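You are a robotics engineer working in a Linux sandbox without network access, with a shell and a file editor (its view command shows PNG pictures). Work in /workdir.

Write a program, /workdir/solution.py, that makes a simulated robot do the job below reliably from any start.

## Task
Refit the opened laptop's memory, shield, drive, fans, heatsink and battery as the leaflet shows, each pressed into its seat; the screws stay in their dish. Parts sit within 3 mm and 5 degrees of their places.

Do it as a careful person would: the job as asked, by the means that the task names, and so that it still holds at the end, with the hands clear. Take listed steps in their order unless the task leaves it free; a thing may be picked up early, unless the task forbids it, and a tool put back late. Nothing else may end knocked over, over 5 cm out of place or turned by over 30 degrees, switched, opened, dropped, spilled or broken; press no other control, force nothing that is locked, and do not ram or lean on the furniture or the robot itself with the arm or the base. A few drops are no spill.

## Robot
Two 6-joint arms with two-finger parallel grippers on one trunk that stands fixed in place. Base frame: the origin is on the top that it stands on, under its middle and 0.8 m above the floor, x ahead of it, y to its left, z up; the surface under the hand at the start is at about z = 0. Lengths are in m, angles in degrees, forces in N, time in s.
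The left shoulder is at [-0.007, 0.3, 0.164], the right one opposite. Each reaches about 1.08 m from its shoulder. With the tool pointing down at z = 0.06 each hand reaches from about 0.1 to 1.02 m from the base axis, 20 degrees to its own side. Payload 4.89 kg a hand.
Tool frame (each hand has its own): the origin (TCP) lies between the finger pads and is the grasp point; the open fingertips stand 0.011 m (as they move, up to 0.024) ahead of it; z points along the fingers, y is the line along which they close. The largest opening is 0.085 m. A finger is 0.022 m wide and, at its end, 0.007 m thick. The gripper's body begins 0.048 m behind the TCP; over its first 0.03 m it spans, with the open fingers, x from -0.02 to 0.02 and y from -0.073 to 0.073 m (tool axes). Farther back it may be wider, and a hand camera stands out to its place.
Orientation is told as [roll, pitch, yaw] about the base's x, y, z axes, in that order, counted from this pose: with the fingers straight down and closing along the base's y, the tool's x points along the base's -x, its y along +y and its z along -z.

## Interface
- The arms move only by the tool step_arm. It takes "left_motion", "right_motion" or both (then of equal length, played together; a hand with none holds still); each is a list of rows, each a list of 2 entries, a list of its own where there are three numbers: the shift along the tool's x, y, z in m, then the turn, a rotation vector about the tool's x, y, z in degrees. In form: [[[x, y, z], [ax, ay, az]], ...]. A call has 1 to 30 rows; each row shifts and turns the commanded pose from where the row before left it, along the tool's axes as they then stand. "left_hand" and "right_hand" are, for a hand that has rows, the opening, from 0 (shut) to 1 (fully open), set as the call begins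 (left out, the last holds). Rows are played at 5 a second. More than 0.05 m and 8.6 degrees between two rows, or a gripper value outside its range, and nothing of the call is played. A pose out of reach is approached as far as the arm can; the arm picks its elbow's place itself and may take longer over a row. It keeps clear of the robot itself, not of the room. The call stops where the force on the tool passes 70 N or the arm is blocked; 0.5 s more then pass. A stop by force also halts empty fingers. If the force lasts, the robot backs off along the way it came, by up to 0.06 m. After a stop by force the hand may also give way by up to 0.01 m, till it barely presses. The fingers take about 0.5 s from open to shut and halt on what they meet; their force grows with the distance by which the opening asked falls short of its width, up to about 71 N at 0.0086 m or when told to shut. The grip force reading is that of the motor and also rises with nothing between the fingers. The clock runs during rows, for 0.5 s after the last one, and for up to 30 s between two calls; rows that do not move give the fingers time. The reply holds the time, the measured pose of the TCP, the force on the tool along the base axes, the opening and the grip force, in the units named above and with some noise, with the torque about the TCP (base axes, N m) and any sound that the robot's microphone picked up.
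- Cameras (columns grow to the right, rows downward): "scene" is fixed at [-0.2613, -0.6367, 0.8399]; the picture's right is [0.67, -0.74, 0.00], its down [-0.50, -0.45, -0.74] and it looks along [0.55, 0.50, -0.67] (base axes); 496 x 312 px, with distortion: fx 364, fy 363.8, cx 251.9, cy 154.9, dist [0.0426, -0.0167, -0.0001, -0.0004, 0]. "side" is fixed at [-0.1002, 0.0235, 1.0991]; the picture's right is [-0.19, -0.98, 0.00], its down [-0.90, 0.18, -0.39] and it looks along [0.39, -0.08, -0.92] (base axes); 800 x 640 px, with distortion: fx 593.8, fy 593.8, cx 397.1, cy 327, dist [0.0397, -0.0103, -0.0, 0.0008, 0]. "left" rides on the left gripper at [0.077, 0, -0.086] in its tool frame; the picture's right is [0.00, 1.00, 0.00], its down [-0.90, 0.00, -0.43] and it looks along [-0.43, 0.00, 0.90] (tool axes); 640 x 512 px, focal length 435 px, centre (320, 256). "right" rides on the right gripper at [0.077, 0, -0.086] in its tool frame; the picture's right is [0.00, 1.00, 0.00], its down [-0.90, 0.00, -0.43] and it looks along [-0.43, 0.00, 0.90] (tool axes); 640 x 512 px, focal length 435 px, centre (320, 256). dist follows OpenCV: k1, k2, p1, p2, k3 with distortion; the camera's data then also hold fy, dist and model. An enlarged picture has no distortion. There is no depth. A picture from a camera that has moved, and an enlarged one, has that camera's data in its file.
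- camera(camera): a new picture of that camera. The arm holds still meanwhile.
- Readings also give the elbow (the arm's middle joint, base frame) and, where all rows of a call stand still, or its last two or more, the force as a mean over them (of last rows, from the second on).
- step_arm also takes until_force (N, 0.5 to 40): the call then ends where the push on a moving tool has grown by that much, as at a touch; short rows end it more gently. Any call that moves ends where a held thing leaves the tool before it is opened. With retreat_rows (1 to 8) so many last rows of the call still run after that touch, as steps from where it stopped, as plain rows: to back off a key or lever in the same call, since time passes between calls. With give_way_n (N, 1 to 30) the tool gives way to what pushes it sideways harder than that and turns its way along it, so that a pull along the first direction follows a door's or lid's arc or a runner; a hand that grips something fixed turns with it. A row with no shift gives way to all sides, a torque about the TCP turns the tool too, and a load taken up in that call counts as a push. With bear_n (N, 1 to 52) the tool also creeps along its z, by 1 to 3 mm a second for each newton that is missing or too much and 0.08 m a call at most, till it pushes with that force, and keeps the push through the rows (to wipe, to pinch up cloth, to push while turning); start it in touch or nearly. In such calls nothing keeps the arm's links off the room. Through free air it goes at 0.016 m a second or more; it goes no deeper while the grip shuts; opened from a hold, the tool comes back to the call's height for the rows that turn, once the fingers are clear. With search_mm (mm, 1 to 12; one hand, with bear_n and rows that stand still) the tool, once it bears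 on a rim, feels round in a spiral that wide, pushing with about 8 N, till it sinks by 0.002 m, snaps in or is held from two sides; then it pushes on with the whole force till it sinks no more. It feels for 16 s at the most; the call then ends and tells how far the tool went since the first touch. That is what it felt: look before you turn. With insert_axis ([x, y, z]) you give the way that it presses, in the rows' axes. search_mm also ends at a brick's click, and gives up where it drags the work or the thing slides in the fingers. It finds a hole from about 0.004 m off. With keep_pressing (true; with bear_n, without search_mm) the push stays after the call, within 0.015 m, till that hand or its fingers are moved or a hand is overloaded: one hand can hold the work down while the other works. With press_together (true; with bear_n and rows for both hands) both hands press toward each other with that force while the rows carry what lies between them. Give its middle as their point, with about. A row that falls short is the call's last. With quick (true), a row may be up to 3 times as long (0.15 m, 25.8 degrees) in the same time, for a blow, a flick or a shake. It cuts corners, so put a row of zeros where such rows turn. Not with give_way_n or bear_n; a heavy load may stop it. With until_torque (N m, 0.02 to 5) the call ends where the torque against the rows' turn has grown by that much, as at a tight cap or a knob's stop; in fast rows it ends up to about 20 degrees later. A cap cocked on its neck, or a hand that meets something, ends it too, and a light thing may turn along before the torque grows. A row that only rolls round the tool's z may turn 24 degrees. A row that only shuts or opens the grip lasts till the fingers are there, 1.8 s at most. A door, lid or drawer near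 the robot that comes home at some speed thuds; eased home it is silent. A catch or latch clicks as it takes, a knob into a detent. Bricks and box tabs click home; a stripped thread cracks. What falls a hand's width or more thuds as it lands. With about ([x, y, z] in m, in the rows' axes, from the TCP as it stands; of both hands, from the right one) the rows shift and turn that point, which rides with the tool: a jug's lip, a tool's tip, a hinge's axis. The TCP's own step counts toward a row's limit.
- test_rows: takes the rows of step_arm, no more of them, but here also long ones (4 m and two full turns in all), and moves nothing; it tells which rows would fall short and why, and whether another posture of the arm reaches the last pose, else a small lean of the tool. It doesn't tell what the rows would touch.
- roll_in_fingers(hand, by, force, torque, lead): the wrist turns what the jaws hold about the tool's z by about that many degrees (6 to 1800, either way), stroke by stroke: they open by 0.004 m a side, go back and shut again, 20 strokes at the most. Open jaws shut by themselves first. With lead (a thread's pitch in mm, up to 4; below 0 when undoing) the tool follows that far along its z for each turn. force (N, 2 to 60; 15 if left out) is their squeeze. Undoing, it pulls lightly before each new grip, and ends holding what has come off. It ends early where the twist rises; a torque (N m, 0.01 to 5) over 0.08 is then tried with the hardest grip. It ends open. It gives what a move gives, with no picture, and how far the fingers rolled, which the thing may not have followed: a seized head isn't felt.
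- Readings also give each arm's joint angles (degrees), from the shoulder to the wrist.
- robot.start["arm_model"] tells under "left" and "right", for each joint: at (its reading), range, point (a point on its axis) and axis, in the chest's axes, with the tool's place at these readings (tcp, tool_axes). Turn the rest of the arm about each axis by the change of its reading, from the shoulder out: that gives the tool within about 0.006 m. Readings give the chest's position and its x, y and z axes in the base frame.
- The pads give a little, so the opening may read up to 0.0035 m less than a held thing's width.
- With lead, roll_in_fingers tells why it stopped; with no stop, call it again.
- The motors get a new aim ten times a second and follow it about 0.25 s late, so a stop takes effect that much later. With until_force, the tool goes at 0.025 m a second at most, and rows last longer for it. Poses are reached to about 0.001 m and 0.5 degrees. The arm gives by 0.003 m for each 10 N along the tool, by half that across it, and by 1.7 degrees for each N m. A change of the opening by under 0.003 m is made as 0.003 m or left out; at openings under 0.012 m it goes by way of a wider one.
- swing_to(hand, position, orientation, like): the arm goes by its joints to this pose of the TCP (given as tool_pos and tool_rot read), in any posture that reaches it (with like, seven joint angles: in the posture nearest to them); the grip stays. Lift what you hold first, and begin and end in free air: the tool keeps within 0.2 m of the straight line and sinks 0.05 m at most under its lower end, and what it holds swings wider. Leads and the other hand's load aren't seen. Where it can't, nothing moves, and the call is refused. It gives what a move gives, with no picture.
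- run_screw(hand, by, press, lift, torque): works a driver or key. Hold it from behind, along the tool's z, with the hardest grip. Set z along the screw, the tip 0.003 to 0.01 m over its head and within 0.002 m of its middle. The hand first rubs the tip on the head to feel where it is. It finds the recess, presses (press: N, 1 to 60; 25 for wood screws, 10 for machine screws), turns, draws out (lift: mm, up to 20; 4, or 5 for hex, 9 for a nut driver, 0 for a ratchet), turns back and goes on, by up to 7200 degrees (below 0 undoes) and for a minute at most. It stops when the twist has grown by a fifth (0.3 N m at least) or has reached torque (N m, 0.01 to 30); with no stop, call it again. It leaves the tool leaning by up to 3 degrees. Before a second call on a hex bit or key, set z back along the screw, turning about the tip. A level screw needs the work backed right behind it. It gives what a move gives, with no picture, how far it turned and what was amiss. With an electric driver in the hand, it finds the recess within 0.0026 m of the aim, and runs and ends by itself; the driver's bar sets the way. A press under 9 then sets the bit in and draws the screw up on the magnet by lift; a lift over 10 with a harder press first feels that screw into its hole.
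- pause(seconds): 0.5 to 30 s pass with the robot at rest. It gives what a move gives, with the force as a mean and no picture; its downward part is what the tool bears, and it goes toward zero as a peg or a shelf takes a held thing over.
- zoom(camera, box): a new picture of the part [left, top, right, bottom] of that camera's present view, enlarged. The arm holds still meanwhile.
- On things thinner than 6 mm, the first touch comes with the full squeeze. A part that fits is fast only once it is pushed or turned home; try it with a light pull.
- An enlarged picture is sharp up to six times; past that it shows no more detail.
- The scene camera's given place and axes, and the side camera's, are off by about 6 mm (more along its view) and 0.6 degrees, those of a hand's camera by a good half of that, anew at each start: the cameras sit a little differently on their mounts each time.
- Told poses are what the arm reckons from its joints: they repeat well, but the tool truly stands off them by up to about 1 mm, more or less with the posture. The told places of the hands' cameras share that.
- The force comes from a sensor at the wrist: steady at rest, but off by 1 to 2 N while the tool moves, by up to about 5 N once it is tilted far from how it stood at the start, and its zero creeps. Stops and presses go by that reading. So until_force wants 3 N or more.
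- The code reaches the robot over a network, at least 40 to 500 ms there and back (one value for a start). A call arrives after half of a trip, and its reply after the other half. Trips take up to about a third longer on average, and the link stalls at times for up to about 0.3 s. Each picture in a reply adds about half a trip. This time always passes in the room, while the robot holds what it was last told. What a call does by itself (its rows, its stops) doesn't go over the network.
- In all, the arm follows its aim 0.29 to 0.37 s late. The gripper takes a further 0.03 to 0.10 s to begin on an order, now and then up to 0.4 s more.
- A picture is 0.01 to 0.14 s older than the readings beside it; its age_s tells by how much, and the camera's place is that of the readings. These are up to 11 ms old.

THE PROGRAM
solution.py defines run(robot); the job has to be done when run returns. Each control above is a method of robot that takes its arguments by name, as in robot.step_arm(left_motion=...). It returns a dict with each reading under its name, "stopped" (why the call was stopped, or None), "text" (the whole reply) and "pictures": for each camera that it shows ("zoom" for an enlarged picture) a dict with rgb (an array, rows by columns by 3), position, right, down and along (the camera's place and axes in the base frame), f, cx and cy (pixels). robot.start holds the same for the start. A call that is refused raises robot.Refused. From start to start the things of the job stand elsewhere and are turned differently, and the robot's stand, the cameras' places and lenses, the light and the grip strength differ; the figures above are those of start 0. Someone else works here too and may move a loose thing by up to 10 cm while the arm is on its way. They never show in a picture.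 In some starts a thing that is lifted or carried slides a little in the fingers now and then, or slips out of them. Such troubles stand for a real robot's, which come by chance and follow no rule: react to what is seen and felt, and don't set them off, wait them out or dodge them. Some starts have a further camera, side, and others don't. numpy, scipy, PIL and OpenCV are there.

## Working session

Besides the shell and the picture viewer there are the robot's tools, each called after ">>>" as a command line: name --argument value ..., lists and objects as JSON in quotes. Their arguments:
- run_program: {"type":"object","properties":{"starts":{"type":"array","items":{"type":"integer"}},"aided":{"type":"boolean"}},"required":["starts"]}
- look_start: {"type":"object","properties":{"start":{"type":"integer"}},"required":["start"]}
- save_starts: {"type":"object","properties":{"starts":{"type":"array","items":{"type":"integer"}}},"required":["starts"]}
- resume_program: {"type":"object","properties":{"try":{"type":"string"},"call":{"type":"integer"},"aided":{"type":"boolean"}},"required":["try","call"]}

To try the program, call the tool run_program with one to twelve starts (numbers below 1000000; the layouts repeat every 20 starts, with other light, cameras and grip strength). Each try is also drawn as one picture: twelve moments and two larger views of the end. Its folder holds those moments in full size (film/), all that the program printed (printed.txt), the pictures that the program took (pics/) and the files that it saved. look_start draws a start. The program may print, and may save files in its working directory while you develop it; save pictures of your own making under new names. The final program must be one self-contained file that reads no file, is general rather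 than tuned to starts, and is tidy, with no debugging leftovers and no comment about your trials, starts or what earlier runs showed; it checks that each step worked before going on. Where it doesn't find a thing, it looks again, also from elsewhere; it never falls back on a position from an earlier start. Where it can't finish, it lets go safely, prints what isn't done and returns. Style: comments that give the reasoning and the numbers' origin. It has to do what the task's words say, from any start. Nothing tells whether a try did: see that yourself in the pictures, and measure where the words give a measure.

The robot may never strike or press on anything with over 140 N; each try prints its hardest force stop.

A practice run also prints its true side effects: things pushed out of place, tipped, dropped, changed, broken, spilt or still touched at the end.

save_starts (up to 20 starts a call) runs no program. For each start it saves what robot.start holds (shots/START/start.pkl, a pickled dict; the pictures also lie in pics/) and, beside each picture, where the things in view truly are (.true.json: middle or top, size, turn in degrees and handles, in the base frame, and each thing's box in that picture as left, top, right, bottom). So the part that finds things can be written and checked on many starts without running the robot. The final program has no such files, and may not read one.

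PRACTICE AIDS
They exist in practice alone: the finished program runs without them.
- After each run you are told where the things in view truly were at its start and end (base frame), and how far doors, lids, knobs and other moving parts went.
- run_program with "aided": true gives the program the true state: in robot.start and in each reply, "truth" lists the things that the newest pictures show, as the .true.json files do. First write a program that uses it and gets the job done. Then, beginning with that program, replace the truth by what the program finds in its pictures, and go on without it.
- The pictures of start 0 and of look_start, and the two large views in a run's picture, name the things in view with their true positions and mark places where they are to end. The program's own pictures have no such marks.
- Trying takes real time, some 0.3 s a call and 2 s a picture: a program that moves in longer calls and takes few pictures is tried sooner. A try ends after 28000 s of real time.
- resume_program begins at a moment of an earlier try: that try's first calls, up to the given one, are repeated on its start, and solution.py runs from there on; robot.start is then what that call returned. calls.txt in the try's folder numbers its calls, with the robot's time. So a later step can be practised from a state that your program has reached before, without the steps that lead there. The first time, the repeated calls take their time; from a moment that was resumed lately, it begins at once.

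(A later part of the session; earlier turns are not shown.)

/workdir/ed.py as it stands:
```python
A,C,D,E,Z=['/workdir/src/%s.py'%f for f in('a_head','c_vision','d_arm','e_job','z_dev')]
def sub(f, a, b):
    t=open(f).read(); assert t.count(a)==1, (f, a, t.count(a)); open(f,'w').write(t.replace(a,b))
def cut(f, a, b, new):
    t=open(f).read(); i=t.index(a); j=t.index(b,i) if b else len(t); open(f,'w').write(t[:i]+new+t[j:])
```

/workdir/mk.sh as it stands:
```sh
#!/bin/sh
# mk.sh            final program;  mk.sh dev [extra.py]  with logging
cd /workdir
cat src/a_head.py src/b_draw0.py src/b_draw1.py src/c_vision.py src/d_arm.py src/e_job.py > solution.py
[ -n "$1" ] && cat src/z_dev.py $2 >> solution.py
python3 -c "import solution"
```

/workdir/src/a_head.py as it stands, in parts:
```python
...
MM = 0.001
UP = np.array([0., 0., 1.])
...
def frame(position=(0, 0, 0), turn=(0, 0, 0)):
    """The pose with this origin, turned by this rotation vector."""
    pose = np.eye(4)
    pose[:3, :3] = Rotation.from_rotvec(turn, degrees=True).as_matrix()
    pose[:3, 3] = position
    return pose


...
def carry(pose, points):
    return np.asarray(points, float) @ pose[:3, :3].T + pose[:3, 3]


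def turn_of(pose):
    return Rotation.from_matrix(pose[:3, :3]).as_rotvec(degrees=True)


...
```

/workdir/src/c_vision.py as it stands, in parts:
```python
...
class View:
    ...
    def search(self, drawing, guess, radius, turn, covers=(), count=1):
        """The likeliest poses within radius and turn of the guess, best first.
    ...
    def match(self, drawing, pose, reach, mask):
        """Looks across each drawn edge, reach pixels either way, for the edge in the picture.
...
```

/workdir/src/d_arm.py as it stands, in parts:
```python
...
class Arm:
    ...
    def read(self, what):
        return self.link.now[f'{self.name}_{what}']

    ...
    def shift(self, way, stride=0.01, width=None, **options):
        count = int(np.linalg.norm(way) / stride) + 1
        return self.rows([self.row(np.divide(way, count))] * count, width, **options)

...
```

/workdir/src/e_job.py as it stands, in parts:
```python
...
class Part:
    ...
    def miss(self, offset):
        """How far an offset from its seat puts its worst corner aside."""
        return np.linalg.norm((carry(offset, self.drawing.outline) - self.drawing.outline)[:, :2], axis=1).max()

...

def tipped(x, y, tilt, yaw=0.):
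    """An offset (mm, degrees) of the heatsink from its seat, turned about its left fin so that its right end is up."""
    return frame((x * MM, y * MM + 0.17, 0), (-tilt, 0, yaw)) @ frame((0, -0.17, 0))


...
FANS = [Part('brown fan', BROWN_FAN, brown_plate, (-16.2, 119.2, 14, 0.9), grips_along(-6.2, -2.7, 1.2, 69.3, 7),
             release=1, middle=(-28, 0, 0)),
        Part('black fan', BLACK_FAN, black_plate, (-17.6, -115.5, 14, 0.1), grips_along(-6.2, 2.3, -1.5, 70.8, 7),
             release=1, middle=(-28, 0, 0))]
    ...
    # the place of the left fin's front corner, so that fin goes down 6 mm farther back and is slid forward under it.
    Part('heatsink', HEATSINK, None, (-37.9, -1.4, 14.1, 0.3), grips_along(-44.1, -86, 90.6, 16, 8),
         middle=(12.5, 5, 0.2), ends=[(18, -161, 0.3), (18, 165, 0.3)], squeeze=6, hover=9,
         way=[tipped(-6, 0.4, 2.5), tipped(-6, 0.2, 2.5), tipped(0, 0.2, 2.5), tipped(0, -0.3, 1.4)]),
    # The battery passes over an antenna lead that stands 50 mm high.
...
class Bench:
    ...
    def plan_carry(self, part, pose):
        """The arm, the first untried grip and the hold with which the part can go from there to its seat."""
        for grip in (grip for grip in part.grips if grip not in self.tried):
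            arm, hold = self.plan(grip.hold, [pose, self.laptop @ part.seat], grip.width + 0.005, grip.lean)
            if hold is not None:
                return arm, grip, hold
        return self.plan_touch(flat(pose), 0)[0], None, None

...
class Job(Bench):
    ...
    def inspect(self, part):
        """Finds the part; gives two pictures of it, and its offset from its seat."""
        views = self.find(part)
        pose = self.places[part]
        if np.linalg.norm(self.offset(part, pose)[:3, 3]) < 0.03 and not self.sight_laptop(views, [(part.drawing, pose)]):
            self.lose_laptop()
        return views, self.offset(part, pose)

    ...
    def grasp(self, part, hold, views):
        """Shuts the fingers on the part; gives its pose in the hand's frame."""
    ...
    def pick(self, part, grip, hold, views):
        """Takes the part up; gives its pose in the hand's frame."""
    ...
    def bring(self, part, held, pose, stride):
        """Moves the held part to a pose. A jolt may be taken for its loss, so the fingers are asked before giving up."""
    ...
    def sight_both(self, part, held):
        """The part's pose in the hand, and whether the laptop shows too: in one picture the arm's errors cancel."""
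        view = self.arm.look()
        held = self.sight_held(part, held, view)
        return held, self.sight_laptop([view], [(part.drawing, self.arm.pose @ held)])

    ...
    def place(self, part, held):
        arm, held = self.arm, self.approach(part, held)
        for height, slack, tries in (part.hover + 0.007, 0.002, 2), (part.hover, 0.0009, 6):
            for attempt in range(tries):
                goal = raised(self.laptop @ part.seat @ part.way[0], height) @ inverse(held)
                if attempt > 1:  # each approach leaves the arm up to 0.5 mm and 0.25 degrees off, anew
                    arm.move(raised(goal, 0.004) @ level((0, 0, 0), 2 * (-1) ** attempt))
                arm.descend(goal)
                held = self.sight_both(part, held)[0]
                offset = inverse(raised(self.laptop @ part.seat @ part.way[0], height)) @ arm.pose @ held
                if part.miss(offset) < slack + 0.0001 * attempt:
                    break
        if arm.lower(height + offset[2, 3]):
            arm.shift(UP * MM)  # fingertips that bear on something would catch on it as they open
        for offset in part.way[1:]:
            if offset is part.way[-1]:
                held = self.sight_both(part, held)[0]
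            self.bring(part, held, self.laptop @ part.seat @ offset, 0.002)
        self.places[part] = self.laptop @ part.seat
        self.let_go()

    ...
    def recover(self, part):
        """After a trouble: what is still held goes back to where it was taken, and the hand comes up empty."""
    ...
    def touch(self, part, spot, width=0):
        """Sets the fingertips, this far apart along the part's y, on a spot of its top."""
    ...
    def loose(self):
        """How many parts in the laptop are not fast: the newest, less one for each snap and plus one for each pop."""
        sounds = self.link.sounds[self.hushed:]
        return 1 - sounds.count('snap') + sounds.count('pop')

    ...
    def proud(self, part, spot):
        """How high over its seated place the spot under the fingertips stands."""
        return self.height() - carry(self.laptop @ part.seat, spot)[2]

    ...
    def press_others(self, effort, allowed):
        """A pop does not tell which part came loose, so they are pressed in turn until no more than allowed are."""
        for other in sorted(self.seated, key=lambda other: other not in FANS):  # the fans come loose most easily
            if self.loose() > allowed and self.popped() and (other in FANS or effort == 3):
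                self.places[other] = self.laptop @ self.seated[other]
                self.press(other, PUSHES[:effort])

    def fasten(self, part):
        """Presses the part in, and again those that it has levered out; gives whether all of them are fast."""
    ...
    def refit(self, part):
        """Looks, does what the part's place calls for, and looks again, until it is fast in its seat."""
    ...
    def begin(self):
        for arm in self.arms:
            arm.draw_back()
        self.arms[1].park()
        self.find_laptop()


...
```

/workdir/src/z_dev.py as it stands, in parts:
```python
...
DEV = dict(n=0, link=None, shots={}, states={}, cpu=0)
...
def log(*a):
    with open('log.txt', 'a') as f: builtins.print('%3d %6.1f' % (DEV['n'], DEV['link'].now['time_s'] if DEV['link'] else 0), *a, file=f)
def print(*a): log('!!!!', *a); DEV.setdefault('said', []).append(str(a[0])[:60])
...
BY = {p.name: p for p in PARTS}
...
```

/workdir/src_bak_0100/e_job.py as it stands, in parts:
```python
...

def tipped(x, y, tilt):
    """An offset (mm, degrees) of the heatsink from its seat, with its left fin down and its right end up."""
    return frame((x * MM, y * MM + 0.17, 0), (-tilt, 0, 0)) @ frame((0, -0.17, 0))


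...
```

View /workdir/v/a.png

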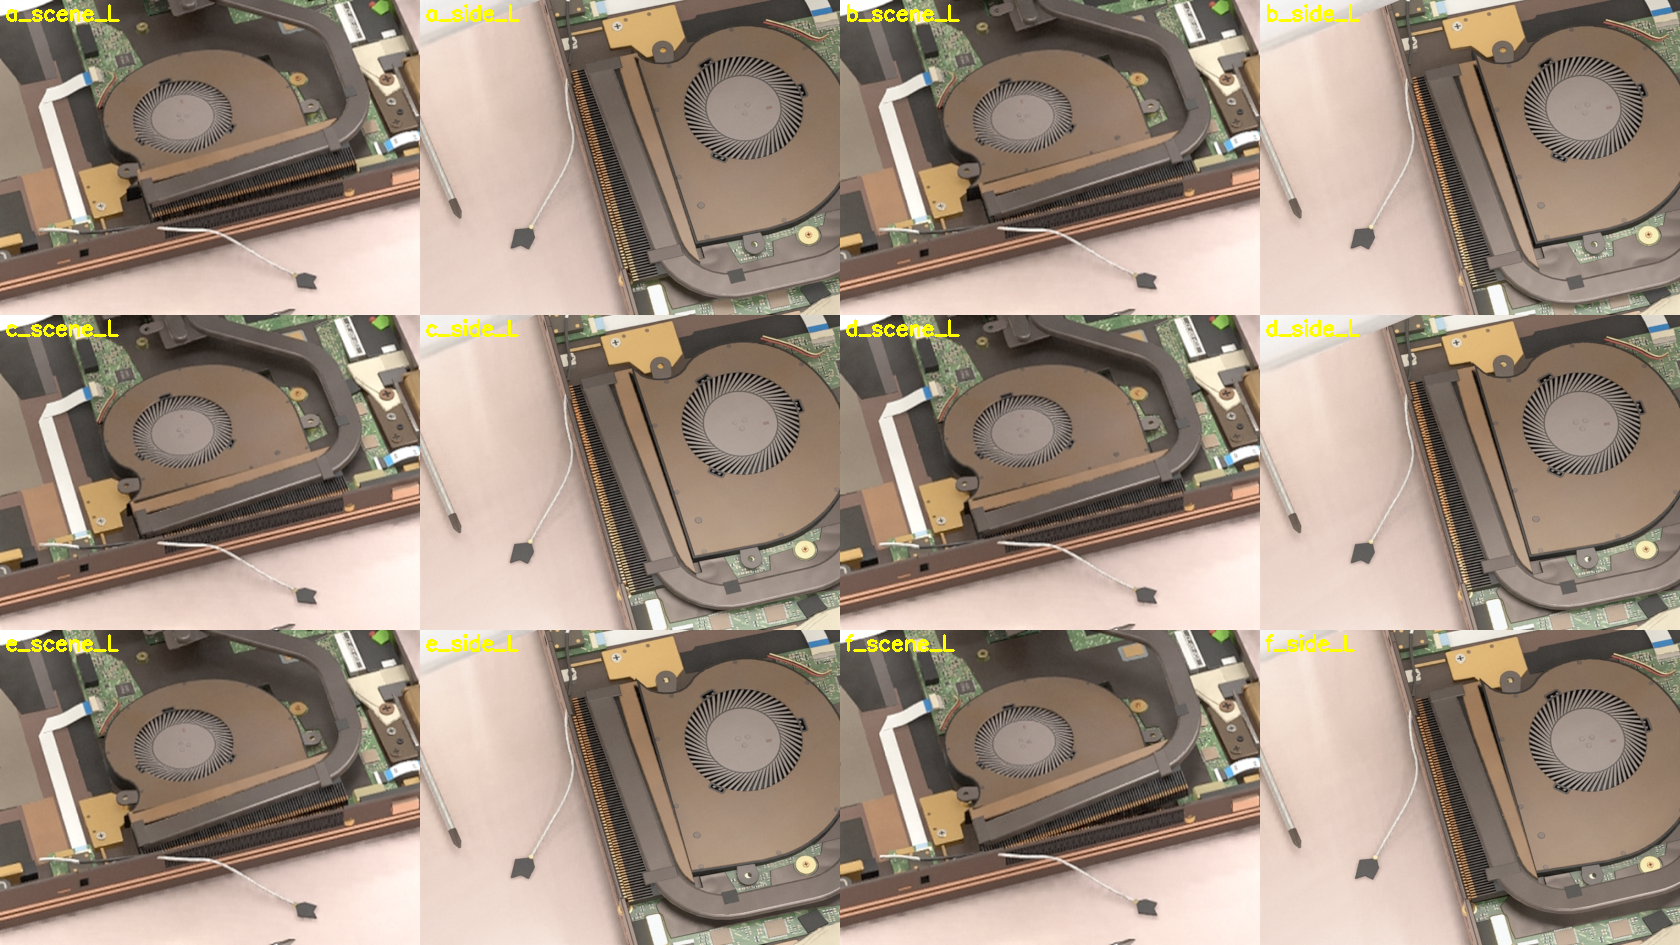

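```bash
cd /workdir && cat > fs.py <<'EOF'
import sys,glob,re,numpy as np
def nums(t): return [float(x) for x in re.search(r'\((.*?)\)',t)[1].replace('|','').split()]
for r in sys.argv[1:]:
  for d in sorted(glob.glob('/workdir/runs/%03d_start*'%int(r)),key=lambda d:int(d.split('start')[1])):
    try: L=open(d+'/log.txt').read().split('\n')
    except FileNotFoundError: continue
    F={};first={};placed=None;post=None;end=None;np_=0
    for l in L:
        m=re.match(r'\s*(\d+)\s+[\d.]+ +(.*)',l)
        if not m: continue
        t=m[2]
        for k in('brown','black'):
            if t.startswith('==== SEATED '+k): F[k]=nums(t)
        if t.startswith('>> place heatsink'): placed=True; np_+=1
        if placed and post is None and t.startswith('INSPECT heatsink'): post=nums(t)
        if t.startswith('==== SEATED heatsink'): end=nums(t)
    if len(F)==2 and post:
        b,k=F['brown'],F['black']; s=np.radians
        print(d[14:17]+'_%-2s'%d.split('start')[1],'brown x%5.2f y%5.2f yaw%5.2f edge r%5.2f f%5.2f'%(b[0],b[1],b[5],b[1]-49.5*s(b[5]),b[1]+33*s(b[5])),'| black x%5.2f y%5.2f yaw%5.2f edge r%5.2f f%5.2f'%(k[0],k[1],k[5],k[1]-50*s(k[5]),k[1]+32*s(k[5])),'| H %5.2f %5.2f z%4.1f r%5.2f p%5.2f yaw%5.2f'%tuple(post),np_,'end %5.2f %5.2f yaw%5.2f'%(end[0],end[1],end[5]) if end else '')
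EOF
python3 fs.py 83 89 90 92
```

```text
083_20 brown x 0.16 y-0.39 yaw 0.24 edge r-0.60 f-0.25 | black x-0.10 y-0.02 yaw 0.22 edge r-0.21 f 0.10 | H -0.35 -0.37 z 5.3 r-0.49 p-1.88 yaw 0.24 2 end  0.22 -0.03 yaw-0.07
083_21 brown x 0.00 y-0.24 yaw 0.07 edge r-0.30 f-0.20 | black x 0.04 y 0.09 yaw 0.04 edge r 0.06 f 0.11 | H -0.30 -0.29 z 5.2 r-0.43 p-1.99 yaw 0.09 2 end  0.13 -0.12 yaw-0.24
083_22 brown x 0.21 y-0.31 yaw 0.47 edge r-0.72 f-0.04 | black x-0.11 y-0.02 yaw-0.05 edge r 0.02 f-0.05 | H  0.18 -0.61 z 4.5 r-0.12 p 0.35 yaw 0.02 1 end  0.25 -0.10 yaw-0.22
083_23 brown x 0.17 y-0.38 yaw 0.10 edge r-0.47 f-0.32 | black x-0.01 y 0.14 yaw 0.71 edge r-0.48 f 0.54 | H -0.01 -0.50 z 1.9 r 0.49 p-0.24 yaw-0.08 1 end -0.18  0.12 yaw 0.14
083_25 brown x 0.09 y-0.37 yaw-0.01 edge r-0.36 f-0.38 | black x-0.03 y 0.28 yaw 0.66 edge r-0.30 f 0.65 | H  0.43 -0.76 z 4.6 r-0.45 p-1.09 yaw-0.02 1 end -0.04 -0.56 yaw 0.20
083_26 brown x-0.03 y-0.05 yaw 0.15 edge r-0.18 f 0.04 | black x-0.02 y 0.05 yaw-0.10 edge r 0.14 f-0.01 | H  0.15 -0.57 z 2.1 r 0.63 p 0.08 yaw-0.15 1 end  0.04 -0.19 yaw 0.02
083_27 brown x 0.00 y-0.13 yaw 0.31 edge r-0.40 f 0.05 | black x-0.21 y-0.18 yaw 0.16 edge r-0.32 f-0.09 | H -1.15  0.06 z 4.0 r-0.40 p-0.18 yaw 0.85 2 end -0.14 -0.12 yaw 0.05
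083_30 brown x-0.05 y-0.22 yaw-0.07 edge r-0.16 f-0.26 | black x-0.10 y 0.07 yaw 0.03 edge r 0.04 f 0.09 | H -0.05 -0.55 z 2.0 r 0.55 p-0.16 yaw-0.14 2 end -0.03  0.04 yaw 0.02
083_32 brown x 0.13 y-0.24 yaw 0.14 edge r-0.36 f-0.16 | black x-0.09 y 0.22 yaw-0.18 edge r 0.38 f 0.12 | H  0.11 -0.65 z 4.2 r-0.50 p-0.51 yaw-0.06 4 end  0.28 -0.08 yaw-0.27
083_33 brown x 0.09 y-0.20 yaw 0.04 edge r-0.23 f-0.18 | black x-0.09 y 0.07 yaw 0.23 edge r-0.13 f 0.20 | H -0.04 -0.57 z 2.2 r 0.68 p-0.01 yaw-0.11 2 end  0.26 -0.13 yaw-0.23
083_38 brown x 0.07 y-0.31 yaw-0.70 edge r 0.29 f-0.71 | black x-0.07 y-0.08 yaw 0.23 edge r-0.28 f 0.05 | H -3.28 442.55 z 3.9 r 1.01 p 0.16 yaw-2.13 13 
089_0  brown x-0.01 y-0.19 yaw 0.16 edge r-0.33 f-0.10 | black x-0.06 y 0.10 yaw-0.36 edge r 0.41 f-0.10 | H  1.63 369.08 z 3.7 r 1.07 p 0.01 yaw 0.86 3 end  0.23 -0.06 yaw-0.24
089_1  brown x-0.06 y-0.19 yaw-0.01 edge r-0.18 f-0.20 | black x-0.10 y 0.03 yaw 0.05 edge r-0.01 f 0.06 | H 17.59 479.76 z 4.0 r-0.82 p-1.29 yaw-1.40 3 end  0.21 -0.10 yaw-0.23
089_3  brown x-0.04 y-0.18 yaw 0.14 edge r-0.30 f-0.10 | black x-0.09 y-0.09 yaw 0.28 edge r-0.33 f 0.07 | H  2.66 445.97 z 4.6 r 0.99 p-0.05 yaw-1.15 3 end -0.00 -0.12 yaw 0.08
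089_4  brown x 0.08 y-0.31 yaw-0.06 edge r-0.26 f-0.34 | black x-0.11 y-0.01 yaw 0.20 edge r-0.18 f 0.10 | H -0.98 132.97 z 4.2 r 0.60 p-0.64 yaw-0.03 2 end  0.24 -0.07 yaw-0.11
089_5  brown x 0.05 y-0.21 yaw 0.36 edge r-0.52 f-0.00 | black x-0.14 y-0.06 yaw-0.57 edge r 0.44 f-0.38 | H 52.41 479.77 z 4.8 r-0.73 p 0.06 yaw-1.77 2 end  0.18 -0.04 yaw-0.38
089_6  brown x 0.04 y-0.25 yaw 0.17 edge r-0.40 f-0.15 | black x-0.01 y 0.24 yaw-0.24 edge r 0.45 f 0.11 | H  3.15 327.23 z 7.1 r-0.17 p 0.26 yaw 0.20 1 
089_7  brown x-0.02 y-0.23 yaw-0.13 edge r-0.12 f-0.30 | black x-0.17 y-0.14 yaw-0.09 edge r-0.06 f-0.19 | H  0.94 248.55 z 6.7 r 0.36 p 0.07 yaw 0.16 8 end -0.23 -0.05 yaw-0.01
089_9  brown x-0.11 y-0.15 yaw-0.06 edge r-0.10 f-0.18 | black x-0.15 y-0.10 yaw-0.09 edge r-0.02 f-0.15 | H -2.05 422.43 z 5.0 r 1.19 p-0.25 yaw-0.01 3 end  0.11 -0.15 yaw-0.29
089_12 brown x-0.01 y-0.15 yaw-0.32 edge r 0.13 f-0.33 | black x-0.19 y-0.11 yaw 0.02 edge r-0.13 f-0.10 | H  3.95 315.78 z 6.4 r 0.36 p 0.14 yaw 0.54 2 end  0.26 -0.09 yaw-0.20
089_14 brown x 0.01 y-0.20 yaw-0.01 edge r-0.19 f-0.21 | black x-0.02 y-0.08 yaw-0.03 edge r-0.05 f-0.10 | H  9.73 424.95 z 4.7 r 1.12 p-0.57 yaw 0.70 2 
089_18 brown x-0.08 y-0.12 yaw-0.04 edge r-0.09 f-0.14 | black x-0.09 y-0.15 yaw-0.29 edge r 0.10 f-0.31 | H -1.51 493.31 z 3.7 r-0.68 p-0.23 yaw-3.02 2 end -0.13 -0.01 yaw-0.07
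090_0  brown x-0.03 y-0.17 yaw-0.08 edge r-0.10 f-0.22 | black x-0.07 y 0.09 yaw 0.47 edge r-0.32 f 0.35 | H  1.49 -0.73 z 4.8 r-0.17 p-0.06 yaw-0.00 4 
090_1  brown x-0.02 y-0.22 yaw 0.15 edge r-0.35 f-0.13 | black x-0.10 y-0.00 yaw-0.15 edge r 0.13 f-0.08 | H  1.09 -0.76 z 4.9 r 0.31 p 1.29 yaw 0.04 6 
090_3  brown x-0.09 y-0.13 yaw-0.10 edge r-0.04 f-0.19 | black x-0.08 y-0.09 yaw-0.08 edge r-0.02 f-0.13 | H  0.07 -0.53 z 1.9 r 0.49 p-0.00 yaw-0.18 4 
090_7  brown x 0.03 y-0.28 yaw 0.06 edge r-0.33 f-0.25 | black x-0.12 y-0.02 yaw 0.01 edge r-0.03 f-0.01 | H  0.15 -0.72 z 4.6 r-0.13 p 0.19 yaw-0.02 6 
090_9  brown x-0.04 y-0.20 yaw 0.12 edge r-0.30 f-0.13 | black x-0.10 y-0.01 yaw-0.16 edge r 0.13 f-0.10 | H  0.78 -0.67 z 5.2 r 0.26 p 0.98 yaw-0.05 2 
090_12 brown x 0.10 y-0.25 yaw 0.55 edge r-0.73 f 0.07 | black x-0.25 y-0.10 yaw 0.06 edge r-0.15 f-0.07 | H -0.09 -0.62 z 1.9 r 0.70 p-0.27 yaw 0.03 6 
090_14 brown x 0.03 y-0.26 yaw-0.38 edge r 0.07 f-0.48 | black x-0.10 y-0.05 yaw 0.42 edge r-0.42 f 0.18 | H -0.11  0.26 z 5.2 r-0.41 p-1.54 yaw 0.19 5 
090_18 brown x 0.02 y-0.24 yaw 0.16 edge r-0.38 f-0.15 | black x-0.10 y-0.13 yaw 0.12 edge r-0.23 f-0.06 | H  1.14 -1.35 z 5.0 r-0.39 p-0.47 yaw 0.33 6 
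092_0  brown x 0.05 y-0.29 yaw-0.25 edge r-0.07 f-0.43 | black x-0.02 y 0.15 yaw-0.02 edge r 0.17 f 0.14 | H  0.00 -0.17 z 1.8 r 0.52 p-0.16 yaw-0.10 7 
092_1  brown x-0.03 y-0.24 yaw 0.16 edge r-0.38 f-0.15 | black x-0.11 y 0.01 yaw 0.12 edge r-0.09 f 0.08 | H -1.62  0.04 z 3.6 r-0.20 p-0.82 yaw-0.53 8 
092_3  brown x 0.01 y-0.29 yaw-0.66 edge r 0.28 f-0.67 | black x-0.09 y-0.06 yaw 1.77 edge r-1.60 f 0.93 | H  0.89  0.31 z 3.2 r-0.81 p-0.09 yaw-0.26 6 
092_7  brown x-0.04 y-0.18 yaw-0.28 edge r 0.06 f-0.34 | black x-0.13 y-0.06 yaw 0.39 edge r-0.40 f 0.16 | H -2.59  0.12 z 3.8 r-0.35 p-0.43 yaw 0.26 7 
092_9  brown x-0.04 y-0.26 yaw-0.26 edge r-0.04 f-0.41 | black x-0.11 y 0.00 yaw-0.53 edge r 0.46 f-0.30 | H -0.05  0.69 z 3.5 r-0.70 p-0.21 yaw-0.14 8 
092_12 brown x-0.07 y-0.15 yaw 0.13 edge r-0.26 f-0.08 | black x-0.23 y-0.04 yaw 0.15 edge r-0.17 f 0.04 | H  0.86  0.14 z 3.1 r-0.48 p 0.95 yaw-0.36 8 
092_14 brown x 0.04 y-0.28 yaw-0.19 edge r-0.12 f-0.39 | black x-0.08 y-0.09 yaw 0.04 edge r-0.12 f-0.07 | H -2.13  0.44 z 3.8 r-0.56 p-0.11 yaw 0.41 8 
092_18 brown x-0.10 y-0.12 yaw-0.22 edge r 0.07 f-0.25 | black x-0.08 y-0.07 yaw 0.29 edge r-0.32 f 0.09 | H -0.02  1.25 z 3.3 r-0.86 p 0.31 yaw-0.49 4 
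```

```bash
cd /workdir && cp src_bak_0100/e_job.py src/e_job.py && python3 - <<'EOF'
from ed import *
sub(E, '''def tipped(x, y, tilt):
    """An offset (mm, degrees) of the heatsink from its seat, with its left fin down and its right end up."""
    return frame((x * MM, y * MM + 0.17, 0), (-tilt, 0, 0)) @ frame((0, -0.17, 0))
''', '''def tipped(x, y, tilt, yaw=0.):
    """An offset (mm, degrees) of the heatsink from its seat, turned about its left fin so that its right end is up."""
    return frame((x * MM, y * MM + 0.17, 0), (-tilt, 0, yaw)) @ frame((0, -0.17, 0))
''')
sub(E, "(-37.9, -1.4, 14.1, 0.3)", "(-37.7, -1.5, 14.1, 0.07)")
sub(E, "way=[tipped(-6, 0.4, 2.5), tipped(-6, 0.2, 2.5), tipped(0, 0.2, 2.5), tipped(0, -0.3, 1.4)]", "way=[tipped(-7, 0.7, 2.5), tipped(-7, 0.7, 2.5), tipped(1, 0.7, 2.5, -0.3), tipped(0.5, 0.8, 1.4, -0.25)]")
sub(E, '''        for offset in part.way[1:]:
            self.bring(part, held, self.laptop @ part.seat @ offset, 0.002)
        self.places[part] = self.laptop @ part.seat
''', '''        self.insert(part, held)

    def insert(self, part, held):
        for offset in part.way[1:]:
            if offset is part.way[-1]:
                held = self.sight_both(part, held)[0]
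            self.bring(part, held, self.laptop @ part.seat @ offset, 0.002)
        self.places[part] = self.laptop @ part.seat
''')
EOF
cat > exp.py <<'EOF'

def dev_run(robot):
    rng = np.random.default_rng(int(robot.start['pictures']['left']['rgb'].sum()) % 100000)
    job = Job(robot); job.begin(); H = BY['heatsink']
    for g in H.grips: g.least_overlap = 0.0015
    for part in FANS: job.refit(part)
    def state(off):
        (rx, ry, rz), (lx, ly, lz) = (carry(off, H.ends) - H.ends) * 1000
        return '[y%.2f Lx%.1f z%.1f Rx%.1f z%.1f p%.1f]' % (off[1, 3] * 1000, lx, lz, rx, rz, turn_of(off)[1])
    def heard():
        s = ''.join(w[0] for w in job.link.sounds[DEV.get('h', 2):]); DEV['h'] = len(job.link.sounds); return s
    views, off = job.inspect(H)
    for cycle in range(5):
        try:
            job.tried.clear()
            arm, grip, hold = job.plan_carry(H, job.places[H])
            if H.miss(off) > 0.008: job.place(H, job.pick(H, grip, hold, views)); out = ['full']
            else: job.grip = grip; job.insert(H, job.grasp(H, hold, views)); out = ['low']
            views, off = job.inspect(H); out += [heard(), state(off)]
            for tuck in range(3):
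                moved = carry(off, H.ends) - H.ends
                k = moved[:, 2].argmax()
                if moved[k, 2] < 0.0019 or H.miss(off) > 0.008: break
                x = (-0.0007, 0.0004)[k] - moved[k, 0]
                way = np.array([x + np.sign(x) * 0.0005 * (abs(x) > 0.0007), -0.003 if off[1, 3] > -0.0001 else 0.003, 0])
                job.touch(H, H.ends[k]); t = job.proud(H, H.ends[k]) * 1000; f0 = job.arm.read('contact_force')
                job.arm.shift(job.laptop[:3, :3] @ way, 0.0005); f1 = job.arm.read('contact_force')
                job.arm.shift(UP * 0.03, 0.005)
                views, off = job.inspect(H)
                out += ['%s t%.1f d(%.1f %.0f) F%.0f>(%.0f %.0f %.0f)' % ('RL'[k], t, way[0] * 1000, way[1] * 1000, f0[2], *f1), heard(), state(off)]
            log('CYCLE', *out, 'loose', job.loose())
            if cycle == 4 and H.miss(off) < 0.003: log('FAST', job.fasten(H), heard())
            elif job.loose() > 1 and H.miss(off) < 0.004: job.press_others(2, 1); log('CYCLE fans', heard()); views, off = job.inspect(H)
        except Trouble as t:
            print(t); job.recover(H); views, off = job.inspect(H)
EOF
./mk.sh dev exp.py
```

```text
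(no output)
```

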